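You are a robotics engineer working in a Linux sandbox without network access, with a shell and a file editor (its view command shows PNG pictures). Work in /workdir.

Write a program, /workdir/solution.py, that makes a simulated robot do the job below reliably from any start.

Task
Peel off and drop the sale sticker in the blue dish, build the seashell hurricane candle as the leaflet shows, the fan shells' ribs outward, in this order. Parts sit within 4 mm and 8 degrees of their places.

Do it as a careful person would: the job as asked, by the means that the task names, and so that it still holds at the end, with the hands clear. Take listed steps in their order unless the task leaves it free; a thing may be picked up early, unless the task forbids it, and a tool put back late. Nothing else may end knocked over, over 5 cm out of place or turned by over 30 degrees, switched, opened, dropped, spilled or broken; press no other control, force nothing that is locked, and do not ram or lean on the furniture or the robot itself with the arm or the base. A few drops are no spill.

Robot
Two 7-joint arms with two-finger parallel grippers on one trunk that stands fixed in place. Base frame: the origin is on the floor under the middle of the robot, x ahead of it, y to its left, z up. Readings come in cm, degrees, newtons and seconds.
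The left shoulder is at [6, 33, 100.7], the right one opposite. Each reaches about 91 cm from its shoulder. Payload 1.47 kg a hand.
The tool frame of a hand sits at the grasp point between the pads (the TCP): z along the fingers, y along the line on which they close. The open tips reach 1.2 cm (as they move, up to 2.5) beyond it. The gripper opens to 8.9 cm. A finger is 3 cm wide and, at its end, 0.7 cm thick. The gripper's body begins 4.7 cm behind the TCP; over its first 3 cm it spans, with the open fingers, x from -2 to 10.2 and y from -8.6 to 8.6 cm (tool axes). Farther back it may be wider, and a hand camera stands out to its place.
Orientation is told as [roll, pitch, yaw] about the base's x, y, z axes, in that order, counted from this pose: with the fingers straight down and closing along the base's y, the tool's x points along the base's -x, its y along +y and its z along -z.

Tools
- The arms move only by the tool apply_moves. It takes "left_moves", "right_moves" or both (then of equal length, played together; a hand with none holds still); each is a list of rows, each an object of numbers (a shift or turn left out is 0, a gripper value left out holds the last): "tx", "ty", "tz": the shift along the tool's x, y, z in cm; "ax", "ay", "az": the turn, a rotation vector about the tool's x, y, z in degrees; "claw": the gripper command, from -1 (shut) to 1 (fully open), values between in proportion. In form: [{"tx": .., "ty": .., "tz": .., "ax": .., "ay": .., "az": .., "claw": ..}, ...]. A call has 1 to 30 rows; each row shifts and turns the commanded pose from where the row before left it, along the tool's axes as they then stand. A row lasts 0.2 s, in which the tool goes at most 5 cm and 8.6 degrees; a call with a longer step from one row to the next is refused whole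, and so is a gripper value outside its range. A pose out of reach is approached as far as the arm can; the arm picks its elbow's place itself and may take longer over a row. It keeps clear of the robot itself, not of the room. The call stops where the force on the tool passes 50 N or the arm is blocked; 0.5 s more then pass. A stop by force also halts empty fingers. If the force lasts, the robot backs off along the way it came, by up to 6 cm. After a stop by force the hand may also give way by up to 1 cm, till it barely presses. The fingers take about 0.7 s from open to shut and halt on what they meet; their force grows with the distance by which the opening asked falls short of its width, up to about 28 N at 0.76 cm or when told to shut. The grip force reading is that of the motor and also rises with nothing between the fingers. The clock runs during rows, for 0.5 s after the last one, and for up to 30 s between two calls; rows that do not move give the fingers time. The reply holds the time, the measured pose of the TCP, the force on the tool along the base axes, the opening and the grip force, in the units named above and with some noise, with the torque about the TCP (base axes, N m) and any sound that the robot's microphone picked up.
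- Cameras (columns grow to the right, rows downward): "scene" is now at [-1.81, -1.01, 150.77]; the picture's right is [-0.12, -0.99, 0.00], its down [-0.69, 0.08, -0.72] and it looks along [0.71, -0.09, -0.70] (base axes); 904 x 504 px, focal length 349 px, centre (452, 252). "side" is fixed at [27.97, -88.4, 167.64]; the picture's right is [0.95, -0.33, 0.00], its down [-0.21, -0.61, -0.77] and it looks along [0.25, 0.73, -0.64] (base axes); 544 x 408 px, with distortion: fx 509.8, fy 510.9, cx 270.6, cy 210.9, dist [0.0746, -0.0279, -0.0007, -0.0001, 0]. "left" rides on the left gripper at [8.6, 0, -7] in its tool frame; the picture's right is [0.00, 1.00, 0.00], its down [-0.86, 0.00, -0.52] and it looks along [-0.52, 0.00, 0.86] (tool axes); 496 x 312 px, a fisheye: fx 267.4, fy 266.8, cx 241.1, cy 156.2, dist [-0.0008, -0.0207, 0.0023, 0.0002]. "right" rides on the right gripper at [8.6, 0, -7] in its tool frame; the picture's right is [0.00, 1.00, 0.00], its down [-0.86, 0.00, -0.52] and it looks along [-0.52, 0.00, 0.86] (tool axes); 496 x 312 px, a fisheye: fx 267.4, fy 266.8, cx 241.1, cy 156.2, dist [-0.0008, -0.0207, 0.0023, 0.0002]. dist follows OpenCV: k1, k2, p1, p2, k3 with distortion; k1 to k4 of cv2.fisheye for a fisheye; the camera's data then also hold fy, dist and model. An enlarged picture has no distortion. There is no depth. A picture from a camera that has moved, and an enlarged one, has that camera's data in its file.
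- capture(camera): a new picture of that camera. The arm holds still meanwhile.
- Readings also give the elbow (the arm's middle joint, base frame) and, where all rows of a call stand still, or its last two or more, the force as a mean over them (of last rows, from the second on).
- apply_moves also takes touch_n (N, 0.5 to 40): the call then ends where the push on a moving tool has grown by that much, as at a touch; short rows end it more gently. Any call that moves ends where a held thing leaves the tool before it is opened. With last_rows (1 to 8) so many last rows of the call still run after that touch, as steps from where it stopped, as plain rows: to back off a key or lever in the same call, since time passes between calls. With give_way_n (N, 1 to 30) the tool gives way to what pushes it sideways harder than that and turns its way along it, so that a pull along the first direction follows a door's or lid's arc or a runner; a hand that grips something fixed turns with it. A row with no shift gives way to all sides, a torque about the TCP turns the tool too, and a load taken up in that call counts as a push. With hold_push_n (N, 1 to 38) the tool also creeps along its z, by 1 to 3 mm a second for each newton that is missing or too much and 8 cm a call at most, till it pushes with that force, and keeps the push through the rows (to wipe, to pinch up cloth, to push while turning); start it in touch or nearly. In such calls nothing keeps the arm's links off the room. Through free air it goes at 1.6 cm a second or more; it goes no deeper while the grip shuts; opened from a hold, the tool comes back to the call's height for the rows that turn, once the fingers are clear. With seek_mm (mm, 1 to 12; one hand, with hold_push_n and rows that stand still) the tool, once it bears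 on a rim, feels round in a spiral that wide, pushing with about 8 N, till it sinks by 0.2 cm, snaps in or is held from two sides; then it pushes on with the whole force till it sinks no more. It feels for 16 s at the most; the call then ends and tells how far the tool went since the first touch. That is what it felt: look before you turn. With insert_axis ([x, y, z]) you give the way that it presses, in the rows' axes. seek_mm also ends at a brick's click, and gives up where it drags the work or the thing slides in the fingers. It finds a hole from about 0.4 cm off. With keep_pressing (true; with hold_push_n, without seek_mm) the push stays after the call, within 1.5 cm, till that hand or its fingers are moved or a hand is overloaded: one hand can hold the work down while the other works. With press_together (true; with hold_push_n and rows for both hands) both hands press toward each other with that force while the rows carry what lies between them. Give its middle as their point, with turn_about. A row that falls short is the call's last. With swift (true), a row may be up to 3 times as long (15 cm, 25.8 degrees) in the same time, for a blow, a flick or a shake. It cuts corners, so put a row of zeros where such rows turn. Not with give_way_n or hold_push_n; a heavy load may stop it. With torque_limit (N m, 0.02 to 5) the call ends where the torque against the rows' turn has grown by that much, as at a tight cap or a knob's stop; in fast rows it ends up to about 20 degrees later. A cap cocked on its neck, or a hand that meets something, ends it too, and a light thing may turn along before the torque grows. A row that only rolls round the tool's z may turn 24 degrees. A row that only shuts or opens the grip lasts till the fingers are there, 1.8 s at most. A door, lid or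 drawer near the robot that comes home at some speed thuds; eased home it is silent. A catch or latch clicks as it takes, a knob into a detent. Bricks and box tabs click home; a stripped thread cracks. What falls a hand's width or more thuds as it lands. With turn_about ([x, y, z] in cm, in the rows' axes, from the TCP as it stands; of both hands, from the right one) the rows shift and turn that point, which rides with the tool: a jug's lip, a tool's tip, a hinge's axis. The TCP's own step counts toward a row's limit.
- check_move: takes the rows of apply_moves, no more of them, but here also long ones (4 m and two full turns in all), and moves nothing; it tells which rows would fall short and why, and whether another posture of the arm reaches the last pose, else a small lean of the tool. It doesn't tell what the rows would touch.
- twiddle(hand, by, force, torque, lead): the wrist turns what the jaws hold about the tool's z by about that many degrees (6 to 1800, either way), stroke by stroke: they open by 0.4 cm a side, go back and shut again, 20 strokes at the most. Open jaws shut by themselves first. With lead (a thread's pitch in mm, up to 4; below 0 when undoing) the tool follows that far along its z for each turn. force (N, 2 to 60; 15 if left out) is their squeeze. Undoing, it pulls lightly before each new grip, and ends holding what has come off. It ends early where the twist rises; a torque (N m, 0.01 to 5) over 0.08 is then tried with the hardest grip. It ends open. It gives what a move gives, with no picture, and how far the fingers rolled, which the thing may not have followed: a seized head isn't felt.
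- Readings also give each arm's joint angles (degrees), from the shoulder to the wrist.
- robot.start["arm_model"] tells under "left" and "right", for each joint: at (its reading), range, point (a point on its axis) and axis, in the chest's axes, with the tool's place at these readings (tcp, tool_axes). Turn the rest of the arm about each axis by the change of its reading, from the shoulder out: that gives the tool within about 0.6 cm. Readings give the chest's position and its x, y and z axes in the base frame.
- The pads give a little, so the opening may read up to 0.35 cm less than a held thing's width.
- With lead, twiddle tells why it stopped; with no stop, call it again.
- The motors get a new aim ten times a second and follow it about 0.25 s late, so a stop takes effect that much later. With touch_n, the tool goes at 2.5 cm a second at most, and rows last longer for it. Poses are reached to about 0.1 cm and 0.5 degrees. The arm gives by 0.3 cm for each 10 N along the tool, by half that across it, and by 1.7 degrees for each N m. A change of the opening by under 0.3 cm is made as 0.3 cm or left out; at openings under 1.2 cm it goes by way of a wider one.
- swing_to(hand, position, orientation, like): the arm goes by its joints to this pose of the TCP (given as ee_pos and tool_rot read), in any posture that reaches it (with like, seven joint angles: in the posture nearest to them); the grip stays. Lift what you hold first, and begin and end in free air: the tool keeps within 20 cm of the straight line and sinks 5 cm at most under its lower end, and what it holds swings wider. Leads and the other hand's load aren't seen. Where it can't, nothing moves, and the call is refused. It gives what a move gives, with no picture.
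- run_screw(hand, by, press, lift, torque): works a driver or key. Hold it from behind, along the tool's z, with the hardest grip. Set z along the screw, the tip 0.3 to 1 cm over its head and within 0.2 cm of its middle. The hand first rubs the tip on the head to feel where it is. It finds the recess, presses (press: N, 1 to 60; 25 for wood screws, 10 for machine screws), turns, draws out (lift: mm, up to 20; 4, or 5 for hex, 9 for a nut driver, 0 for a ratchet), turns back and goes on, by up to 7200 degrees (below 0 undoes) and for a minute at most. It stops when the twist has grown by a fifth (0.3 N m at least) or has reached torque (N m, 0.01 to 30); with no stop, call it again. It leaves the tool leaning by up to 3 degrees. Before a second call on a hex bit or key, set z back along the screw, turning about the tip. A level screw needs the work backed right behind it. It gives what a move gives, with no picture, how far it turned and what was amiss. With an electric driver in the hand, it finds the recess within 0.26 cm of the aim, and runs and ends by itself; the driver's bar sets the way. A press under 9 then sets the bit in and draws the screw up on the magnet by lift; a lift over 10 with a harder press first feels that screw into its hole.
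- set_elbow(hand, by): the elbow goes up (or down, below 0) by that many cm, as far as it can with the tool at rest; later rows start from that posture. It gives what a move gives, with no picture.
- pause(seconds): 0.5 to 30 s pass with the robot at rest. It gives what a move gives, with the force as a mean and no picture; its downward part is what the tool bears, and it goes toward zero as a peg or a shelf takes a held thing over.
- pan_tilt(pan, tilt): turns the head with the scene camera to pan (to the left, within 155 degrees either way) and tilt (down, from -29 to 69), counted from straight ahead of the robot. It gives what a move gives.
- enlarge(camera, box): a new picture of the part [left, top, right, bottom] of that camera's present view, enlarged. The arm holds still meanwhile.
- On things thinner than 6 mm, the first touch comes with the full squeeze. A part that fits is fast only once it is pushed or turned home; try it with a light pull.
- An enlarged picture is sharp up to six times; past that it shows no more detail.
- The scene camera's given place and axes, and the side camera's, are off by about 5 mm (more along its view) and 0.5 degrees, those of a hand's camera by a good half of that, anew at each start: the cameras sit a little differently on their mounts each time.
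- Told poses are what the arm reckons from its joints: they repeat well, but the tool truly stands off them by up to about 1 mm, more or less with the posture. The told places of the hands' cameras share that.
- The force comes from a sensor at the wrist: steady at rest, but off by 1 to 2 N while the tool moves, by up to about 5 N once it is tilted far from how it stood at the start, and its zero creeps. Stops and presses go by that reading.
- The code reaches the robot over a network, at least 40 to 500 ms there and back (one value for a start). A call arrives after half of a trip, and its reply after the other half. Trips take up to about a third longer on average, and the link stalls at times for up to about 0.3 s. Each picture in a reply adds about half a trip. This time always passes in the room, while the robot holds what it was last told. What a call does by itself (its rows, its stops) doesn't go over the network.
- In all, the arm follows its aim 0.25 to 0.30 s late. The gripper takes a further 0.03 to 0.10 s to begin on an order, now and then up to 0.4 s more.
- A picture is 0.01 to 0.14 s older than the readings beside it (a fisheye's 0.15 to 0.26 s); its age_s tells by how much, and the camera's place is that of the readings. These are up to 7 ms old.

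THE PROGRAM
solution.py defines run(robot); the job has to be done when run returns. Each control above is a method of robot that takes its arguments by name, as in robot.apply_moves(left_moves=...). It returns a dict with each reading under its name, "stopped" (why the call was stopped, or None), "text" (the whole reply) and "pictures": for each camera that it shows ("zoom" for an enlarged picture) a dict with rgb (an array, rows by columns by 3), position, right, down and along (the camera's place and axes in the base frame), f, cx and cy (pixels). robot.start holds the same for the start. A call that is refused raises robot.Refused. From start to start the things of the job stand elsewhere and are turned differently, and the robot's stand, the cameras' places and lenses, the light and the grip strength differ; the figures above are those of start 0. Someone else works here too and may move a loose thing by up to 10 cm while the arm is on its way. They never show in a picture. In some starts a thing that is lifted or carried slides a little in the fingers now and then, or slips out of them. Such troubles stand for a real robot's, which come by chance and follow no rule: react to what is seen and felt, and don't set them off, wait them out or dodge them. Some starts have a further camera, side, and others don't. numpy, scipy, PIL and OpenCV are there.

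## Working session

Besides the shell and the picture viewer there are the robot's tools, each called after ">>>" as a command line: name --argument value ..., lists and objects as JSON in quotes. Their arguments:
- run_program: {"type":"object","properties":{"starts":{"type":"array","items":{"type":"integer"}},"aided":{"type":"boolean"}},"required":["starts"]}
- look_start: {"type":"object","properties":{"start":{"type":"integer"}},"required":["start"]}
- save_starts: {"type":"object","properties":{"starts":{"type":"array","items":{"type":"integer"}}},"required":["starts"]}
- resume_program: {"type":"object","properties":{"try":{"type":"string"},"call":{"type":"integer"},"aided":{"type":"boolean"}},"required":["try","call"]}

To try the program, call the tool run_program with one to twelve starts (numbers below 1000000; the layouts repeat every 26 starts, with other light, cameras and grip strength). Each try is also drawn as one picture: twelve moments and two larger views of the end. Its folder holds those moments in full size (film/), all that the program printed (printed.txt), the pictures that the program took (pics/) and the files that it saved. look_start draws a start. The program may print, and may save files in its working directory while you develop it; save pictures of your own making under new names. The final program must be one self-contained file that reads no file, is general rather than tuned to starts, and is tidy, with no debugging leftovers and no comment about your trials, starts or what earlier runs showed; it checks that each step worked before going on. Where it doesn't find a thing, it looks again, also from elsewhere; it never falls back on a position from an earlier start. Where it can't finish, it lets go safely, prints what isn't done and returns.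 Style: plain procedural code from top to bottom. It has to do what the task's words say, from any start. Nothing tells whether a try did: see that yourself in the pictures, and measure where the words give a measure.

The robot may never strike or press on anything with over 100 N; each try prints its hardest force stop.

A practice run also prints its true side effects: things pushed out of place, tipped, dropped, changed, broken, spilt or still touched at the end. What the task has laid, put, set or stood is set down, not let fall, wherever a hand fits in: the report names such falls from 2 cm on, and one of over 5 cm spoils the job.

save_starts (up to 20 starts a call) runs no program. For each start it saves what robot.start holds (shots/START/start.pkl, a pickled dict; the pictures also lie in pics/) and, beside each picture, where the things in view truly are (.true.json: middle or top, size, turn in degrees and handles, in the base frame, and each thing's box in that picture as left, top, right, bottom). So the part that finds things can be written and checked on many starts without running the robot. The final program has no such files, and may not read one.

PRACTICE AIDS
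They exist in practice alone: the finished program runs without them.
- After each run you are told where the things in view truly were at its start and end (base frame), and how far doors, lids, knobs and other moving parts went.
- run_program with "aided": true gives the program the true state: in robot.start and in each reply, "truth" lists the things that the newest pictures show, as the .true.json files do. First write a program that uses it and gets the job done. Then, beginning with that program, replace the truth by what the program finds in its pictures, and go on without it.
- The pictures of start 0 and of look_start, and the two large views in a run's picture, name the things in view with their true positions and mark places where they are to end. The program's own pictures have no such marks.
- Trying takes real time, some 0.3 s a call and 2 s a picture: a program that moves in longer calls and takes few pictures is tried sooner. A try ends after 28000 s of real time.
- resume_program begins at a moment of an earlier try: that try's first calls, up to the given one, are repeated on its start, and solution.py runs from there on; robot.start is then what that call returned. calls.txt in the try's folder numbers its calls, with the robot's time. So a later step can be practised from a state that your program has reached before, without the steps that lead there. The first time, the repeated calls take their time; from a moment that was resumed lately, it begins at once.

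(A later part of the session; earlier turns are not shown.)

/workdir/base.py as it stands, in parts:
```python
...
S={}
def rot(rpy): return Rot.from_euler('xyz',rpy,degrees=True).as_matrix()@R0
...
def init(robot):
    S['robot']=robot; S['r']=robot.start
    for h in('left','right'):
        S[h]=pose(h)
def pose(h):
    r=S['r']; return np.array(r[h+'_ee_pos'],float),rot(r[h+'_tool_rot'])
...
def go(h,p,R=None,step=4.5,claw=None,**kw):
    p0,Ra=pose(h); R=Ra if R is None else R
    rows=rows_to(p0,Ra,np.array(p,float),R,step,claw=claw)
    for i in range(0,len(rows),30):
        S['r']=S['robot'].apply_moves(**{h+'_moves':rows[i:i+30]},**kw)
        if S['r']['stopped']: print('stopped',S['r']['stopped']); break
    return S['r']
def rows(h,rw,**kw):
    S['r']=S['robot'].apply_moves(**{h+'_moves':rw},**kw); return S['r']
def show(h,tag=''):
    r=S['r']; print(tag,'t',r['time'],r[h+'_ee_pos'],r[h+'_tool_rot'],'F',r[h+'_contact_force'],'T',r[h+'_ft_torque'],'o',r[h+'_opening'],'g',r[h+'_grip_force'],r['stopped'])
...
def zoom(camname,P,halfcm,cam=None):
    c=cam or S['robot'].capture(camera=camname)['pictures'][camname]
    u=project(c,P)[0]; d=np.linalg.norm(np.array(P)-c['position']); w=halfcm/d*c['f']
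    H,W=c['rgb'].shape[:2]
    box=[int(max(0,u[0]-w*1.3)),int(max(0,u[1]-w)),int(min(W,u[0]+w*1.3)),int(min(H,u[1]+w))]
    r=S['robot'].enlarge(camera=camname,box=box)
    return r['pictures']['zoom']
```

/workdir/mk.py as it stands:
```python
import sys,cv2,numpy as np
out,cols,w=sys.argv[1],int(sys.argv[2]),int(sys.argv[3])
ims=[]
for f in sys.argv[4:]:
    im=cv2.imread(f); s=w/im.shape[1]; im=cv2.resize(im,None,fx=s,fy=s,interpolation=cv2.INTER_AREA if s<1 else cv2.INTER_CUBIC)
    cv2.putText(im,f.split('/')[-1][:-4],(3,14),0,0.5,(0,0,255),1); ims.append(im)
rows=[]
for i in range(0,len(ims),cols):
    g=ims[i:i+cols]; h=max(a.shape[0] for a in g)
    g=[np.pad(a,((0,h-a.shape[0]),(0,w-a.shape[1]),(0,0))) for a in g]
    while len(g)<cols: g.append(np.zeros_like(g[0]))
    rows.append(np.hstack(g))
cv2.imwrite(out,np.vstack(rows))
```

View /workdir/v/a.png

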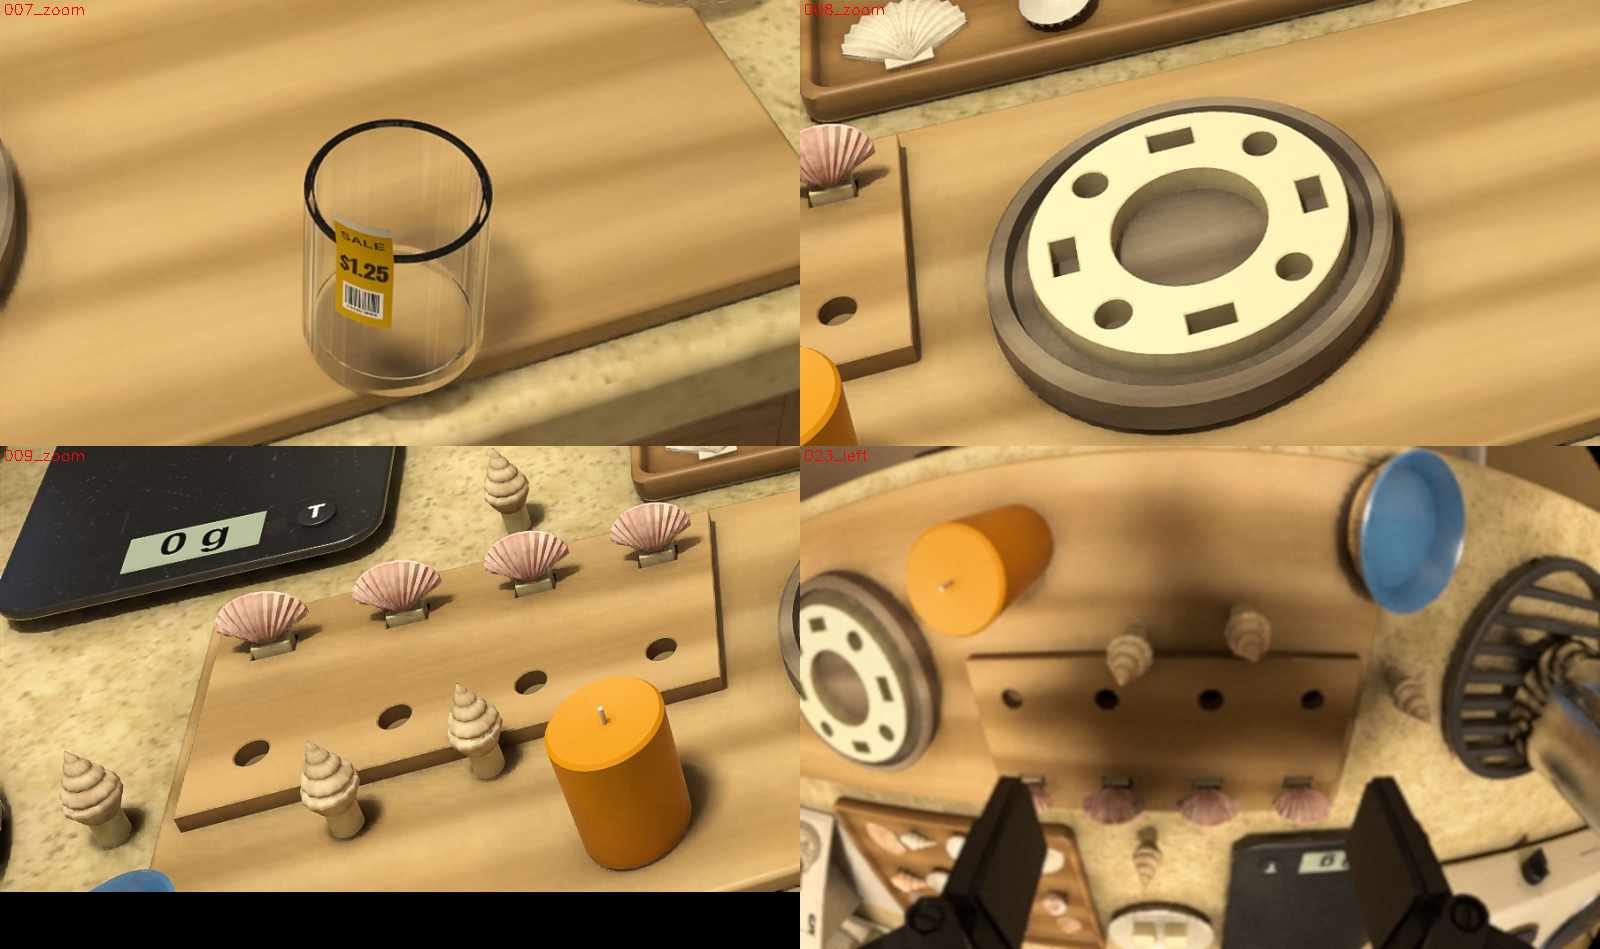

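View /workdir/v/b.png

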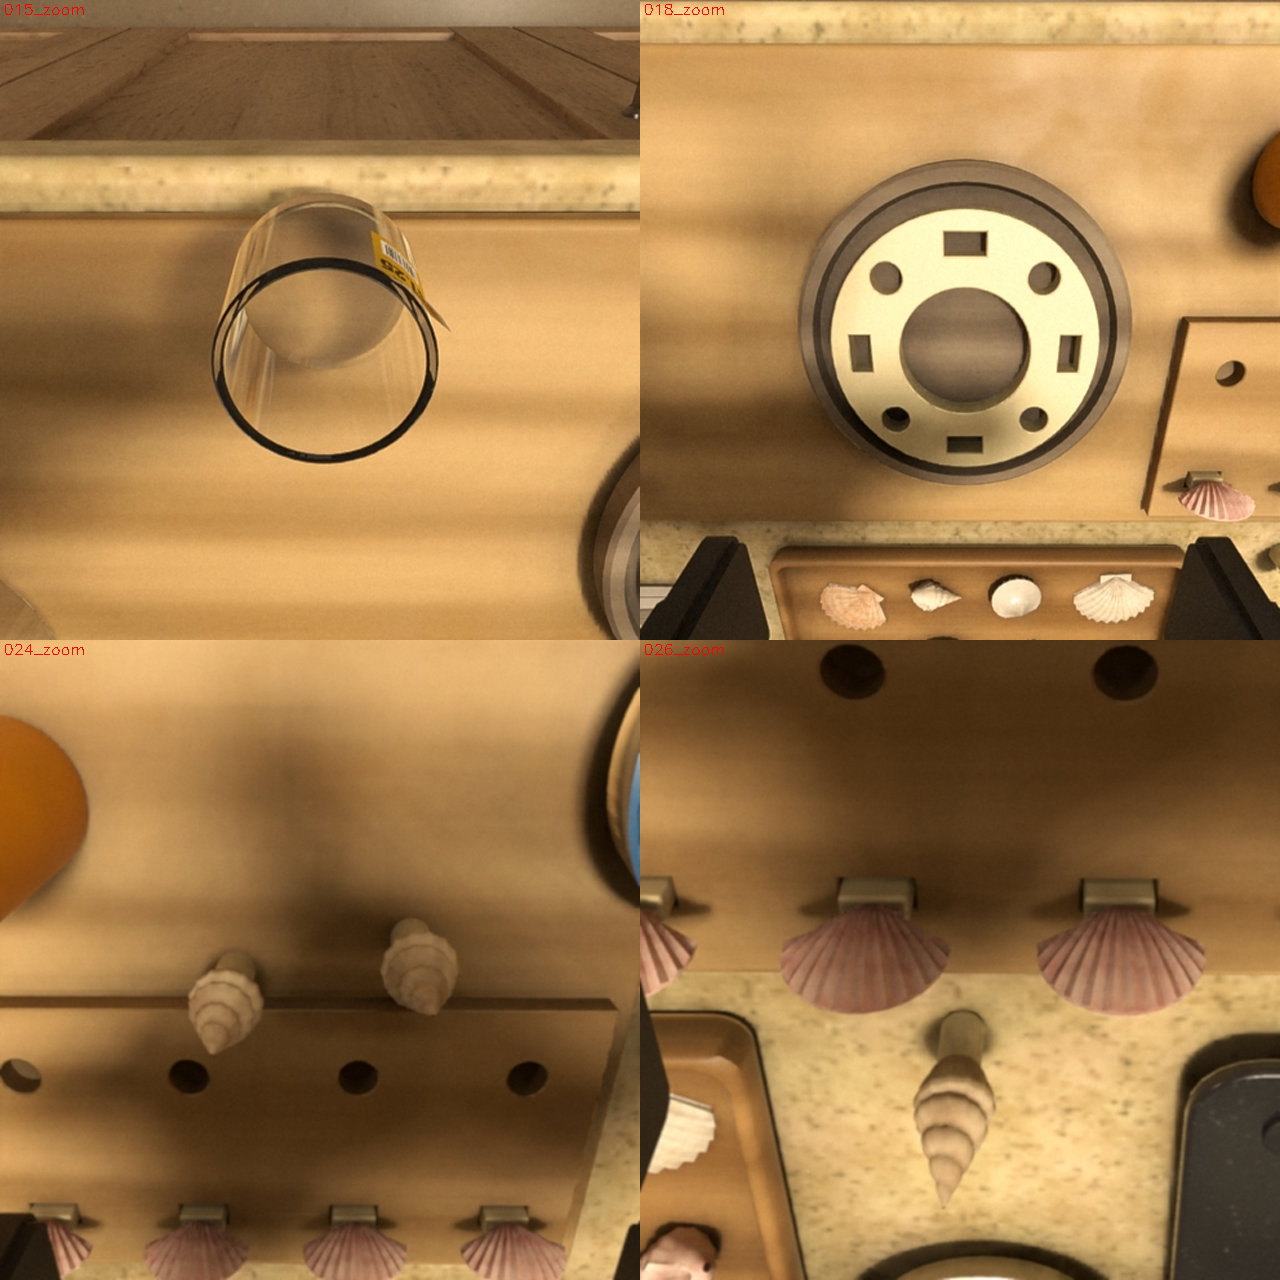

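```bash
cd /workdir; cat > ex2.py <<'E'
def lookat_pose(target,dist,yaw,elev):
    # tool pose whose camera looks at target from the given azimuth and elevation
    R=rot([0,-(58.8-elev),yaw])
    along=R@np.array([-0.52,0,0.86]); along/=np.linalg.norm(along)
    cam=np.array(target)-dist*along
    return cam-R@np.array([8.6,0,-7]),R
def run(robot):
    init(robot); log=[]
    def keep(tag,h,z): log.append(dict(tag=tag,hand=h,pic=z,pose=pose(h),opening=S['r'][h+'_opening'],joints=S['r'][h+'_joint angles']))
    go('left',[30,45,125])
    robot.pan_tilt(pan=0,tilt=30)
    c=robot.capture(camera='scene')['pictures']['scene']
    P=c['position']+52*c['along']
    Ra=rot([0,30,0])
    go('right',P,Ra); show('right')
    for yaw in (0,90):
        R=Ra@Rot.from_euler('z',yaw,degrees=True).as_matrix()
        go('right',P,R); show('right')
        for cl in ((1,0,-0.4,-1) if yaw==0 else (-1,1)):
            rows('right',[dict(claw=cl)]); show('right',cl)
            keep('grip','right',zoom('scene',pose('right')[0]-R[:,2]*7,13,c))
    go('right',[45,-15,120],rot([0,0,0]))
    for yaw,d in ((0,24),(-90,24),(-180,24),(-270,26),(-135,34),(-45,20)):
        p,R=lookat_pose([53.8,-6,94.6],d,yaw,58.8)
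        if yaw==-90: R=rot([0,0,-90])
        cur=pose('right')[1]
        go('right',p,R); show('right','bed')
        keep('bed','right',zoom('right',[53.8,-6,94],8))
    go('right',[30,-40,122],rot([0,0,0]))
    for yaw,d in ((0,24),(90,24),(180,24),(270,26),(135,34),(45,20)):
        p,R=lookat_pose([53.8,-6,94.6],d,yaw,58.8)
        go('left',p,R); show('left','bed')
        keep('bed','left',zoom('left',[53.8,-6,94],8))
    for tgt,yaw,el,d,hw in (([51.8,14,95],0,25,28,4),([61.2,12.3,95],0,30,24,3),([61.2,6.7,95],90,25,26,3),([51.8,14,95],60,35,25,4),([61.2,12.3,95],180,45,22,3)):
        p,R=lookat_pose(tgt,d,yaw,el)
        go('left',pose('left')[0]+[0,0,5]); go('left',p+[0,0,8],R); go('left',p,R); show('left','sh')
        keep('shell','left',zoom('left',tgt,hw))
    go('left',[30,45,125],rot([0,0,90]))
    for tgt,yaw,el,d,hw in (([43.5,-22.5,97],-42,20,26,5),([43.5,-22.5,97],30,20,26,5)):
        p,R=lookat_pose(tgt,d,yaw,el)
        go('right',p+[0,0,8],R); go('right',p,R); show('right','gl')
        keep('glass','right',zoom('right',tgt,hw))
    pickle.dump(log,open('log.pkl','wb'))
E
cat base.py ex2.py > solution.py
```

```text
(no output)
```

>>> run_program --starts '[0]'

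```text
start 0: the program ran to its end; ended at 90 s after 90 calls; force stops 0; side effects: none; picture: runs/007_start0/film.png
truly, at the start (base frame, cm): sale sticker middle [42.2, -21.3, 97.9], turned -132.0 degrees; blue dish middle [45.6, 27.4, 93.1], turned 4.0 degrees; wax bed middle [53.8, -6.0, 93.4], turned -90.0 degrees; pink fan shell middle [61.2, 23.5, 94.4], turned -90.0 degrees; brown spiral shell middle [54.6, 29.1, 93.8], turned -178.0 degrees; pink fan shell middle [61.2, 17.9, 94.4], turned -90.0 degrees; brown spiral shell middle [68.1, 13.8, 93.8], turned -176.0 degrees; pink fan shell middle [61.2, 12.3, 94.4], turned -90.0 degrees; brown spiral shell middle [51.8, 14.0, 95.0], turned -135.0 degrees; pink fan shell middle [61.2, 6.7, 94.4], turned -90.0 degrees; brown spiral shell middle [50.7, 19.4, 95.0], turned -113.0 degrees; small glass middle [44.4, -23.3, 95.3], turned -132.0 degrees; tall orange candle middle [46.8, 8.0, 95.9], turned -90.0 degrees; glass chimney middle [60.5, -40.7, 97.8], turned -64.0 degrees; project board middle [53.8, -6.0, 92.1], turned -90.0 degrees; wax pouring pitcher middle [54.0, 42.0, 99.1], turned -130.0 degrees
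truly, at the end (base frame, cm): sale sticker middle [42.2, -21.3, 97.9], turned -132.0 degrees; blue dish middle [45.6, 27.4, 93.1], turned 4.0 degrees; wax bed middle [53.8, -6.0, 93.4], turned -90.0 degrees; pink fan shell middle [61.2, 23.5, 94.4], turned -90.0 degrees; brown spiral shell middle [54.6, 29.1, 93.8], turned -178.0 degrees; pink fan shell middle [61.2, 17.9, 94.4], turned -90.0 degrees; brown spiral shell middle [68.1, 13.8, 93.8], turned -176.0 degrees; pink fan shell middle [61.2, 12.3, 94.4], turned -90.0 degrees; brown spiral shell middle [51.8, 14.0, 95.0], turned -135.0 degrees; pink fan shell middle [61.2, 6.7, 94.4], turned -90.0 degrees; brown spiral shell middle [50.7, 19.4, 95.0], turned -113.0 degrees; small glass middle [44.4, -23.3, 95.3], turned -132.0 degrees; tall orange candle middle [46.8, 8.0, 95.9], turned -90.0 degrees; glass chimney middle [60.5, -40.7, 97.8], turned -64.0 degrees; project board middle [53.8, -6.0, 92.1], turned -90.0 degrees; kitchen scale tare button middle [70.4, 23.0, 92.9], slid to -0.0 (shut 0.0, open 0.2)
truly, parts that move: kettle lid turns from 0 (shut) to 82 (open) degrees: -0 at the start, -0 to -0 on the way, -0 at the end; kitchen scale tare button slides from 0 (shut) to 2 (open) mm: -0 at the start, -0 to -0 on the way, -0 at the end
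F [0.4, -0.1, -0.1] T [0.0, 0.05, 0.01] o 0.0 g 22.6 None
 t 12.6 [40.95, -6.21, 124.02] [0.0, 17.9, -0.5] F [0.4, 0.0, -0.1] T [-0.01, 0.05, 0.01] o 0.0 g 22.6 None
-1 t 13.5 [40.95, -6.21, 124.02] [0.0, 17.9, -0.5] F [0.4, -0.1, -0.1] T [0.0, 0.07, 0.01] o 0.0 g 22.9 None
1 t 15.2 [40.95, -6.21, 124.02] [0.0, 17.9, -0.5] F [0.4, -0.2, -0.2] T [0.02, 0.07, 0.01] o 8.89 g 0.1 None
bed t 18.5 [50.09, -5.93, 108.23] [0.0, 0.2, 0.1] F [0.4, -0.2, 0.3] T [0.04, 0.05, 0.01] o 8.89 g 0.0 None
bed t 22.0 [53.75, -2.24, 108.1] [0.4, 0.1, -90.1] F [0.1, -0.1, -0.2] T [0.0, 0.01, 0.0] o 8.89 g 0.0 None
bed t 25.5 [57.64, -6.02, 108.1] [-0.3, 0.0, 179.8] F [0.1, 0.1, 0.1] T [-0.02, 0.03, 0.0] o 8.89 g 0.1 None
bed t 29.0 [53.83, -10.82, 109.86] [0.1, 0.2, 90.0] F [-0.2, -0.2, 0.2] T [0.03, -0.02, 0.02] o 8.89 g 0.0 None
bed t 32.7 [58.01, -3.37, 114.37] [0.2, 0.0, -178.5] F [-0.1, 0.3, 0.0] T [-0.05, -0.03, 0.0] o 8.89 g 0.1 None
bed t 37.2 [52.55, -4.72, 104.74] [0.0, 0.2, -45.0] F [0.2, 0.3, 0.1] T [-0.05, 0.02, 0.0] o 8.89 g 0.0 None
bed t 43.8 [50.11, -6.06, 108.3] [0.1, 0.0, 0.0] F [0.6, 0.5, 1.4] T [-0.04, 0.09, -0.01] o 8.89 g 0.1 None
bed t 47.6 [53.64, -9.75, 108.11] [-0.2, 0.1, 90.1] F [-0.5, -0.1, 0.3] T [0.02, -0.06, -0.01] o 8.89 g 0.1 None
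bed t 49.9 [55.29, -8.11, 108.03] [-0.1, 0.4, 127.5] F [0.0, 0.0, 0.2] T [0.02, -0.01, -0.01] o 8.89 g 0.1 None
bed t 54.6 [53.79, -1.11, 109.81] [0.2, -0.3, -89.8] F [0.3, 0.3, 0.1] T [-0.03, 0.03, -0.01] o 8.89 g 0.1 None
bed t 56.8 [55.46, -3.98, 111.44] [-0.1, -0.4, -125.7] F [-0.1, 0.2, -0.2] T [-0.02, -0.01, -0.01] o 8.89 g 0.1 None
bed t 61.0 [53.52, -6.09, 107.14] [0.1, -0.2, -17.7] F [0.1, -0.2, 0.2] T [0.02, 0.03, -0.01] o 8.89 g 0.0 None
sh t 65.3 [37.46, 14.02, 105.75] [0.0, -33.8, 0.2] F [1.2, 1.0, -1.8] T [-0.09, 0.02, -0.11] o 8.89 g 0.1 None
sh t 69.3 [51.32, 12.31, 105.03] [0.2, -28.9, -0.1] F [1.4, 0.7, -1.2] T [-0.05, 0.12, -0.07] o 8.89 g 0.0 None
sh t 72.9 [52.92, 9.45, 110.5] [0.8, -29.6, 13.9] F [1.3, 0.4, -1.5] T [0.01, 0.08, -0.02] o 8.89 g 0.1 None
sh t 77.7 [52.79, 9.5, 115.28] [0.8, -29.6, 13.9] F [1.5, 0.4, -1.8] T [0.01, 0.08, -0.03] o 8.89 g 0.1 None
sh t 81.0 [52.72, 9.53, 117.63] [1.3, -29.3, 13.6] F [1.3, 0.8, -1.6] T [-0.03, 0.06, -0.07] o 8.89 g 0.0 None
gl t 85.6 [33.24, -15.66, 114.44] [-1.6, -35.7, -37.9] F [-0.3, 0.5, -0.1] T [-0.03, -0.05, -0.04] o 8.89 g 0.1 None
gl t 89.6 [31.99, -29.17, 105.87] [-0.1, -38.9, 30.0] F [-0.8, -0.1, 0.4] T [0.01, -0.06, -0.07] o 8.89 g 0.2 None
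```

```bash
cd /workdir; ls runs runs/*start0 | tail -20
```

```text
pics
printed.txt
solution.py

runs/006_start0:
calls.txt
film
film.png
pics
printed.txt
solution.py

runs/007_start0:
calls.txt
film
film.png
log.pkl
pics
printed.txt
solution.py
```

```bash
cd /workdir; head -12 runs/007_start0/printed.txt | cut -c1-300; grep -c stopped runs/007_start0/printed.txt; python3 -c "
import pickle,cv2,numpy as np
L=pickle.load(open('runs/007_start0/log.pkl','rb'))
for i,l in enumerate(L):
    cv2.imwrite('v/l%02d.png'%i,l['pic']['rgb'][:,:,::-1]); print(i,l['tag'],l['joints'],l['pic']['f'])
"; python3 mk.py v/a.png 2 800 v/l0[0-5].png
```

```text
 t 5.6 [40.94, -6.21, 124.03] [0.1, 17.8, 0.0] F [0.2, 0.2, 0.0] T [-0.06, 0.03, 0.04] o 8.89 g 0.1 None
 t 6.5 [40.94, -6.21, 124.0] [0.0, 17.8, 0.0] F [0.4, 0.0, 0.1] T [-0.02, 0.05, 0.02] o 8.89 g 0.0 None
1 t 7.3 [40.94, -6.21, 124.01] [0.0, 17.8, 0.0] F [0.4, -0.1, -0.1] T [-0.01, 0.06, 0.02] o 8.89 g 0.0 None
0 t 8.8 [40.94, -6.21, 124.01] [0.0, 17.8, 0.0] F [0.4, -0.1, -0.1] T [0.0, 0.06, 0.01] o 4.48 g 0.0 None
-0.4 t 10.1 [40.94, -6.21, 124.01] [0.0, 17.8, 0.0] F [0.4, -0.2, 0.0] T [0.01, 0.05, 0.01] o 2.7 g 0.1 None
-1 t 11.6 [40.94, -6.21, 124.01] [0.0, 17.8, 0.0] F [0.4, -0.1, -0.1] T [0.0, 0.05, 0.01] o 0.0 g 22.6 None
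 t 12.6 [40.95, -6.21, 124.02] [0.0, 17.9, -0.5] F [0.4, 0.0, -0.1] T [-0.01, 0.05, 0.01] o 0.0 g 22.6 None
-1 t 13.5 [40.95, -6.21, 124.02] [0.0, 17.9, -0.5] F [0.4, -0.1, -0.1] T [0.0, 0.07, 0.01] o 0.0 g 22.9 None
1 t 15.2 [40.95, -6.21, 124.02] [0.0, 17.9, -0.5] F [0.4, -0.2, -0.2] T [0.02, 0.07, 0.01] o 8.89 g 0.1 None
bed t 18.5 [50.09, -5.93, 108.23] [0.0, 0.2, 0.1] F [0.4, -0.2, 0.3] T [0.04, 0.05, 0.01] o 8.89 g 0.0 None
bed t 22.0 [53.75, -2.24, 108.1] [0.4, 0.1, -90.1] F [0.1, -0.1, -0.2] T [0.0, 0.01, 0.0] o 8.89 g 0.0 None
bed t 25.5 [57.64, -6.02, 108.1] [-0.3, 0.0, 179.8] F [0.1, 0.1, 0.1] T [-0.02, 0.03, 0.0] o 8.89 g 0.1 None
0
0 grip [35.1, 32.1, -16.0, 22.0, 23.8, 141.6, -142.8] 993.3
1 grip [35.1, 32.1, -16.0, 22.0, 23.8, 141.6, -142.9] 993.3
2 grip [35.1, 32.1, -16.0, 22.0, 23.8, 141.6, -142.9] 993.3
3 grip [35.1, 32.1, -16.0, 22.0, 23.8, 141.6, -142.9] 993.3
4 grip [35.1, 32.0, -16.2, 22.0, 24.1, 141.6, -142.4] 993.3
5 grip [35.1, 32.1, -16.2, 22.0, 24.1, 141.6, -142.4] 993.3
6 bed [49.5, 8.6, -20.0, 88.1, 3.0, 84.0, -150.7] 523.9
7 bed [54.6, 20.9, -29.0, 73.9, 9.9, 87.4, -63.1] 527.1
8 bed [55.9, 27.8, -42.5, 67.7, 18.7, 90.9, 17.4] 524.7
9 bed [75.6, 19.8, -63.8, 81.5, 17.5, 89.7, 103.0] 576.3
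10 bed [36.7, 46.2, -33.7, 20.6, 26.2, 115.9, 22.6] 656.1
11 bed [43.4, 13.4, -14.2, 87.4, 3.5, 79.6, -106.0] 416.9
12 bed [65.7, 28.8, -37.5, 64.2, 17.0, 92.1, -147.5] 520.9
13 bed [49.5, 53.3, -40.4, 20.8, 33.4, 109.7, -54.5] 521.4
14 bed [47.6, 52.5, -37.4, 22.4, 30.7, 108.5, -19.1] 502.2
15 bed [73.1, 40.8, -71.4, 60.0, 39.5, 101.2, 106.5] 576.3
16 bed [44.7, 51.9, -50.9, 18.0, 43.1, 115.8, 83.7] 568.5
17 bed [68.4, 70.8, -119.2, 50.8, 92.4, 124.2, 175.6] 433.9
18 shell [100.1, 118.0, -151.1, 141.5, 80.8, 119.8, 154.5] 1314.7
19 shell [93.0, 99.7, -132.4, 121.2, 89.1, 104.9, 156.7] 1485.2
20 shell [78.0, 101.1, -146.5, 104.2, 91.6, 117.7, 175.3] 1461.5
21 shell [76.5, 93.0, -148.1, 96.5, 88.3, 118.5, 175.4] 985.7
22 shell [75.5, 88.7, -148.7, 91.7, 86.8, 119.2, 175.6] 1817.0
23 glass [32.3, -34.0, 18.0, 124.4, -25.8, 87.2, -93.1] 1031.1
24 glass [56.9, -99.5, -30.8, 162.1, -44.7, 77.3, -164.2] 955.8
```

View /workdir/v/a.png

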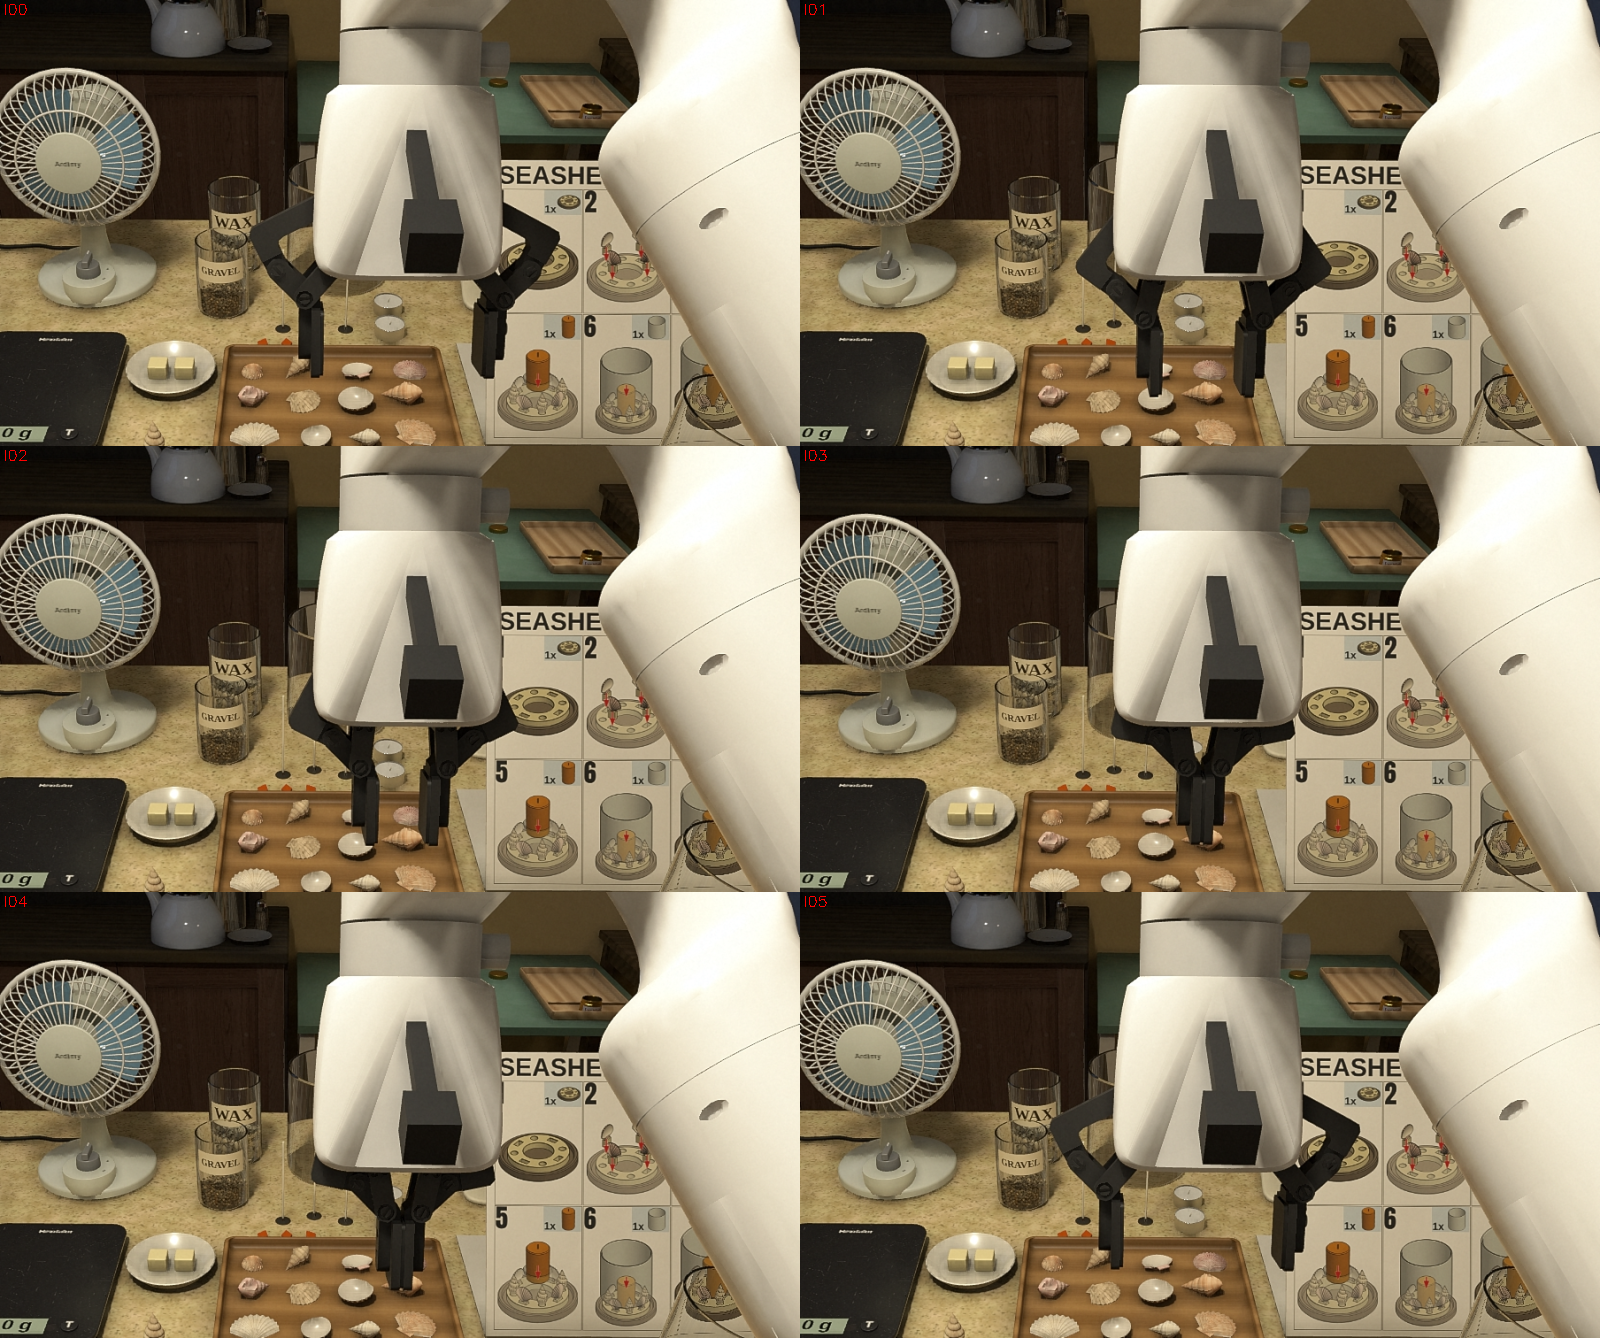

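```bash
cd /workdir; cat > kin.py <<'E'
import numpy as np,pickle,json,glob
from scipy.spatial.transform import Rotation as Rot
def truth(s):
    T={}
    for f in glob.glob(f'shots/{s}/pics/*.true.json'):
        for t in json.load(open(f))['things']: T[(t['name'],tuple(t['centre']))]=t
    return list(T.values())
def fk(m,q):
    R=np.eye(3);t=np.zeros(3);pts=[];axs=[]
    for p,a,q0,qi in zip(m['point'],m['axis'],m['at'],q):
        p=np.array(p);a=np.array(a)/np.linalg.norm(a)
        pts.append(R@p+t);axs.append(R@a)
        Q=Rot.from_rotvec(a*np.radians(qi-q0)).as_matrix()
        t=R@(p-Q@p)+t;R=R@Q
    return R@np.array(m['tcp'])+t,R@np.array(m['tool_axes']).T,np.array(pts),np.array(axs)
if __name__=='__main__':
    st=pickle.load(open('shots/0/start.pkl','rb'))
    np.set_printoptions(precision=2,suppress=True)
    for h in('left','right'):
        m=st['arm_model'][h]
        p,R,pts,axs=fk(m,np.zeros(7)); print(h,p,R,pts,axs,sep='\n')
        for j4 in(-3,0,5,10,15,20,25,30,40): 
            p,R,pts,axs=fk(m,[0,0,0,j4,0,0,0]); print(j4,round(np.linalg.norm(pts[4]-pts[0]),2),end='; ')
        print()
    L=pickle.load(open('runs/007_start0/log.pkl','rb'))
    for l in L[::3]:
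        p,R,pts,axs=fk(st['arm_model'][l['hand']],l['joints']); print(p+[0,0,100.69]-l['pose'][0],np.degrees(Rot.from_matrix(R.T@l['pose'][1]).as_rotvec()))
    def reach(h,p):
        sh=np.array([6,33 if h=='left' else -33,100.7]); d=np.hypot(*(np.array(p[:2])-sh[:2]))-7.6; return np.hypot(d,p[2]+24.7-sh[2])
    for s in range(26):
        T=truth(s); o=[]
        for n,z in(('wax bed',99),('pink fan shell',99),('brown spiral shell',97),('small glass',101),('tall orange candle',102),('glass chimney',106),('blue dish',100)):
            ts=sorted([t for t in T if t['name']==n],key=lambda t:t['centre'][1])
            o.append(n.split()[-2][:3]+n.split()[-1][:2]+' '+' '.join('%d/%d'%(reach('left',t['centre'][:2]+[z]),reach('right',t['centre'][:2]+[z])) for t in ts))
        print(s,' | '.join(o))
E
python3 kin.py
```

```text
left
[-4.12 33.01 88.23]
[[-1. -0. -0.]
 [ 0. -1.  0.]
 [-0.  0.  1.]]
[[ 6.   33.    0.  ]
 [ 6.   33.    0.  ]
 [ 6.   33.   29.3 ]
 [11.24 33.   29.3 ]
 [ 3.48 33.   63.55]
 [ 3.48 33.   63.55]
 [-4.12 33.   73.25]]
[[ 0.  0. -1.]
 [ 0.  1.  0.]
 [-0.  0. -1.]
 [ 0.  1.  0.]
 [ 0. -0. -1.]
 [ 0.  1. -0.]
 [ 0. -0. -1.]]
-3 63.24; 0 63.6; 5 64.1; 10 64.47; 15 64.73; 20 64.86; 25 64.87; 30 64.76; 40 64.17; 
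right
[ -4.09 -32.99  88.23]
[[-1.  0.  0.]
 [-0. -1.  0.]
 [ 0.  0.  1.]]
[[  6.   -33.     0.  ]
 [  6.   -33.     0.  ]
 [  6.   -33.    29.3 ]
 [ 11.25 -33.    29.3 ]
 [  3.51 -33.    63.55]
 [  3.51 -33.    63.55]
 [ -4.09 -32.99  73.25]]
[[ 0.  0.  1.]
 [-0.  1.  0.]
 [ 0.  0.  1.]
 [ 0.  1. -0.]
 [ 0. -0.  1.]
 [-0.  1. -0.]
 [ 0.  0.  1.]]
-3 63.24; 0 63.6; 5 64.09; 10 64.47; 15 64.73; 20 64.86; 25 64.87; 30 64.76; 40 64.16; 
[ 0.06 -0.01 -0.06] [ 0.02 -0.06 -0.12]
[ 0.06 -0.01 -0.06] [ 0.02 -0.06 -0.02]
[ 0.03 -0.02 -0.01] [-0.04  0.02 -0.02]
[-0.02  0.04 -0.01] [ 0.06 -0.03  0.05]
[-0.01 -0.01  0.07] [-0.07  0.07  0.07]
[-0.02 -0.03 -0.01] [-0.07  0.06  0.  ]
[ 0.02 -0.03  0.05] [-0.03  0.04  0.03]
[-0.02 -0.01  0.01] [ 0.   -0.    0.09]
[-0.02  0.03 -0.05] [-0.03 -0.04 -0.03]
0 waxbe 58/52 | fansh 58/64 56/67 54/71 53/75 | spish 61/73 46/61 44/64 46/74 | smagl 65/40 | oraca 47/56 | glach 89/56 | bludi 40/68
1 waxbe 51/52 | fansh 51/65 50/68 49/72 48/76 | spish 46/60 44/64 53/73 50/77 | smagl 63/37 | oraca 42/60 | glach 73/50 | bludi 37/67
2 waxbe 61/50 | fansh 60/62 58/64 56/68 54/71 | spish 74/51 45/56 50/63 49/72 | smagl 68/43 | oraca 47/52 | glach 83/49 | bludi 42/64
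3 waxbe 58/52 | fansh 58/64 56/67 54/71 53/75 | spish 48/58 64/74 59/70 49/77 | smagl 68/40 | oraca 47/56 | glach 87/55 | bludi 41/63
4 waxbe 64/54 | fansh 62/68 60/71 59/74 58/78 | spish 65/74 50/64 66/79 51/76 | smagl 70/45 | oraca 51/59 | glach 87/59 | bludi 46/69
5 waxbe 58/52 | fansh 58/64 56/67 54/71 53/75 | spish 69/49 48/57 61/73 52/78 | smagl 70/42 | oraca 45/55 | glach 89/56 | bludi 42/64
6 waxbe 55/54 | fansh 56/67 54/70 53/74 53/78 | spish 62/76 39/61 60/78 46/74 | smagl 65/49 | oraca 45/59 | glach 85/56 | bludi 40/70
7 waxbe 63/49 | fansh 64/66 62/68 60/71 58/75 | spish 64/70 51/61 63/73 52/70 | smagl 73/45 | oraca 49/58 | glach 90/54 | bludi 47/67
8 waxbe 58/46 | fansh 56/58 53/61 51/64 50/68 | spish 59/64 43/53 54/64 44/66 | smagl 69/43 | oraca 46/50 | glach 90/52 | bludi 40/57
9 waxbe 64/51 | fansh 60/62 58/64 56/68 54/71 | spish 62/65 59/67 41/65 55/76 | smagl 72/40 | oraca 49/56 | glach 84/53 | bludi 44/60
10 waxbe 57/61 | fansh 59/74 58/77 57/81 57/85 | spish 62/80 42/66 64/84 51/81 | smagl 61/51 | oraca 48/66 | glach 77/56 | bludi 45/77
11 waxbe 62/56 | fansh 62/68 60/71 59/74 58/78 | spish 51/63 54/79 49/75 41/71 | smagl 72/43 | oraca 78/58 | glach 86/56 | bludi 46/67
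12 waxbe 68/53 | fansh 66/63 64/66 62/69 60/72 | spish 58/56 68/71 66/74 56/74 | smagl 80/44 | oraca 56/54 | glach 97/61 | bludi 49/58
13 waxbe 52/51 | fansh 52/63 50/67 49/71 48/75 | spish 54/65 56/71 53/80 36/72 | smagl 61/42 | oraca 42/59 | glach 81/49 | bludi 37/65
14 waxbe 59/58 | fansh 60/71 59/74 58/78 57/81 | spish 66/80 63/80 51/80 40/74 | smagl 62/45 | oraca 49/62 | glach 84/54 | bludi 44/70
15 waxbe 53/57 | fansh 55/70 54/74 53/78 53/82 | spish 49/66 59/79 42/79 47/83 | smagl 57/44 | oraca 43/65 | glach 79/51 | bludi 41/72
16 waxbe 58/52 | fansh 58/64 56/67 54/71 53/75 | spish 42/53 47/57 58/78 38/68 | smagl 70/39 | oraca 62/75 | glach 87/53 | bludi 41/63
17 waxbe 57/48 | fansh 56/67 54/70 53/74 53/78 | spish 48/66 62/79 55/82 39/74 | smagl 76/57 | oraca 45/59 | glach 80/49 | bludi 42/65
18 waxbe 59/58 | fansh 60/71 59/74 58/78 57/81 | spish 54/66 64/78 53/69 51/77 | smagl 76/60 | oraca 49/62 | glach 78/50 | bludi 45/69
19 waxbe 61/50 | fansh 60/62 58/64 56/68 54/71 | spish 63/70 59/68 50/63 54/74 | smagl 67/40 | oraca 48/54 | glach 92/55 | bludi 43/59
20 waxbe 59/58 | fansh 60/71 59/74 58/78 57/81 | spish 54/66 53/69 52/73 55/85 | smagl 66/47 | oraca 76/61 | glach 88/58 | bludi 46/74
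21 waxbe 65/51 | fansh 63/67 61/70 60/73 58/76 | spish 65/70 68/75 51/61 61/78 | smagl 75/45 | oraca 53/58 | glach 89/59 | bludi 46/65
22 waxbe 62/56 | fansh 62/68 60/71 59/74 58/78 | spish 67/75 54/66 51/73 44/72 | smagl 77/59 | oraca 51/59 | glach 85/52 | bludi 46/67
23 waxbe 52/51 | fansh 52/63 50/67 49/71 48/75 | spish 46/59 52/73 51/80 33/71 | smagl 65/38 | oraca 42/56 | glach 74/51 | bludi 39/65
24 waxbe 63/51 | fansh 60/62 58/64 56/68 54/71 | spish 69/43 60/70 50/63 48/72 | smagl 73/40 | oraca 50/53 | glach 84/53 | bludi 43/63
25 waxbe 65/54 | fansh 64/66 62/68 60/71 58/75 | spish 53/61 48/56 66/76 56/77 | smagl 71/43 | oraca 53/56 | glach 88/59 | bludi 46/66
```

```bash
cd /workdir; python3 mk.py v/a.png 3 496 v/l18.png v/l19.png v/l20.png v/l23.png v/l24.png v/l09.png
```

```text
(no output)
```

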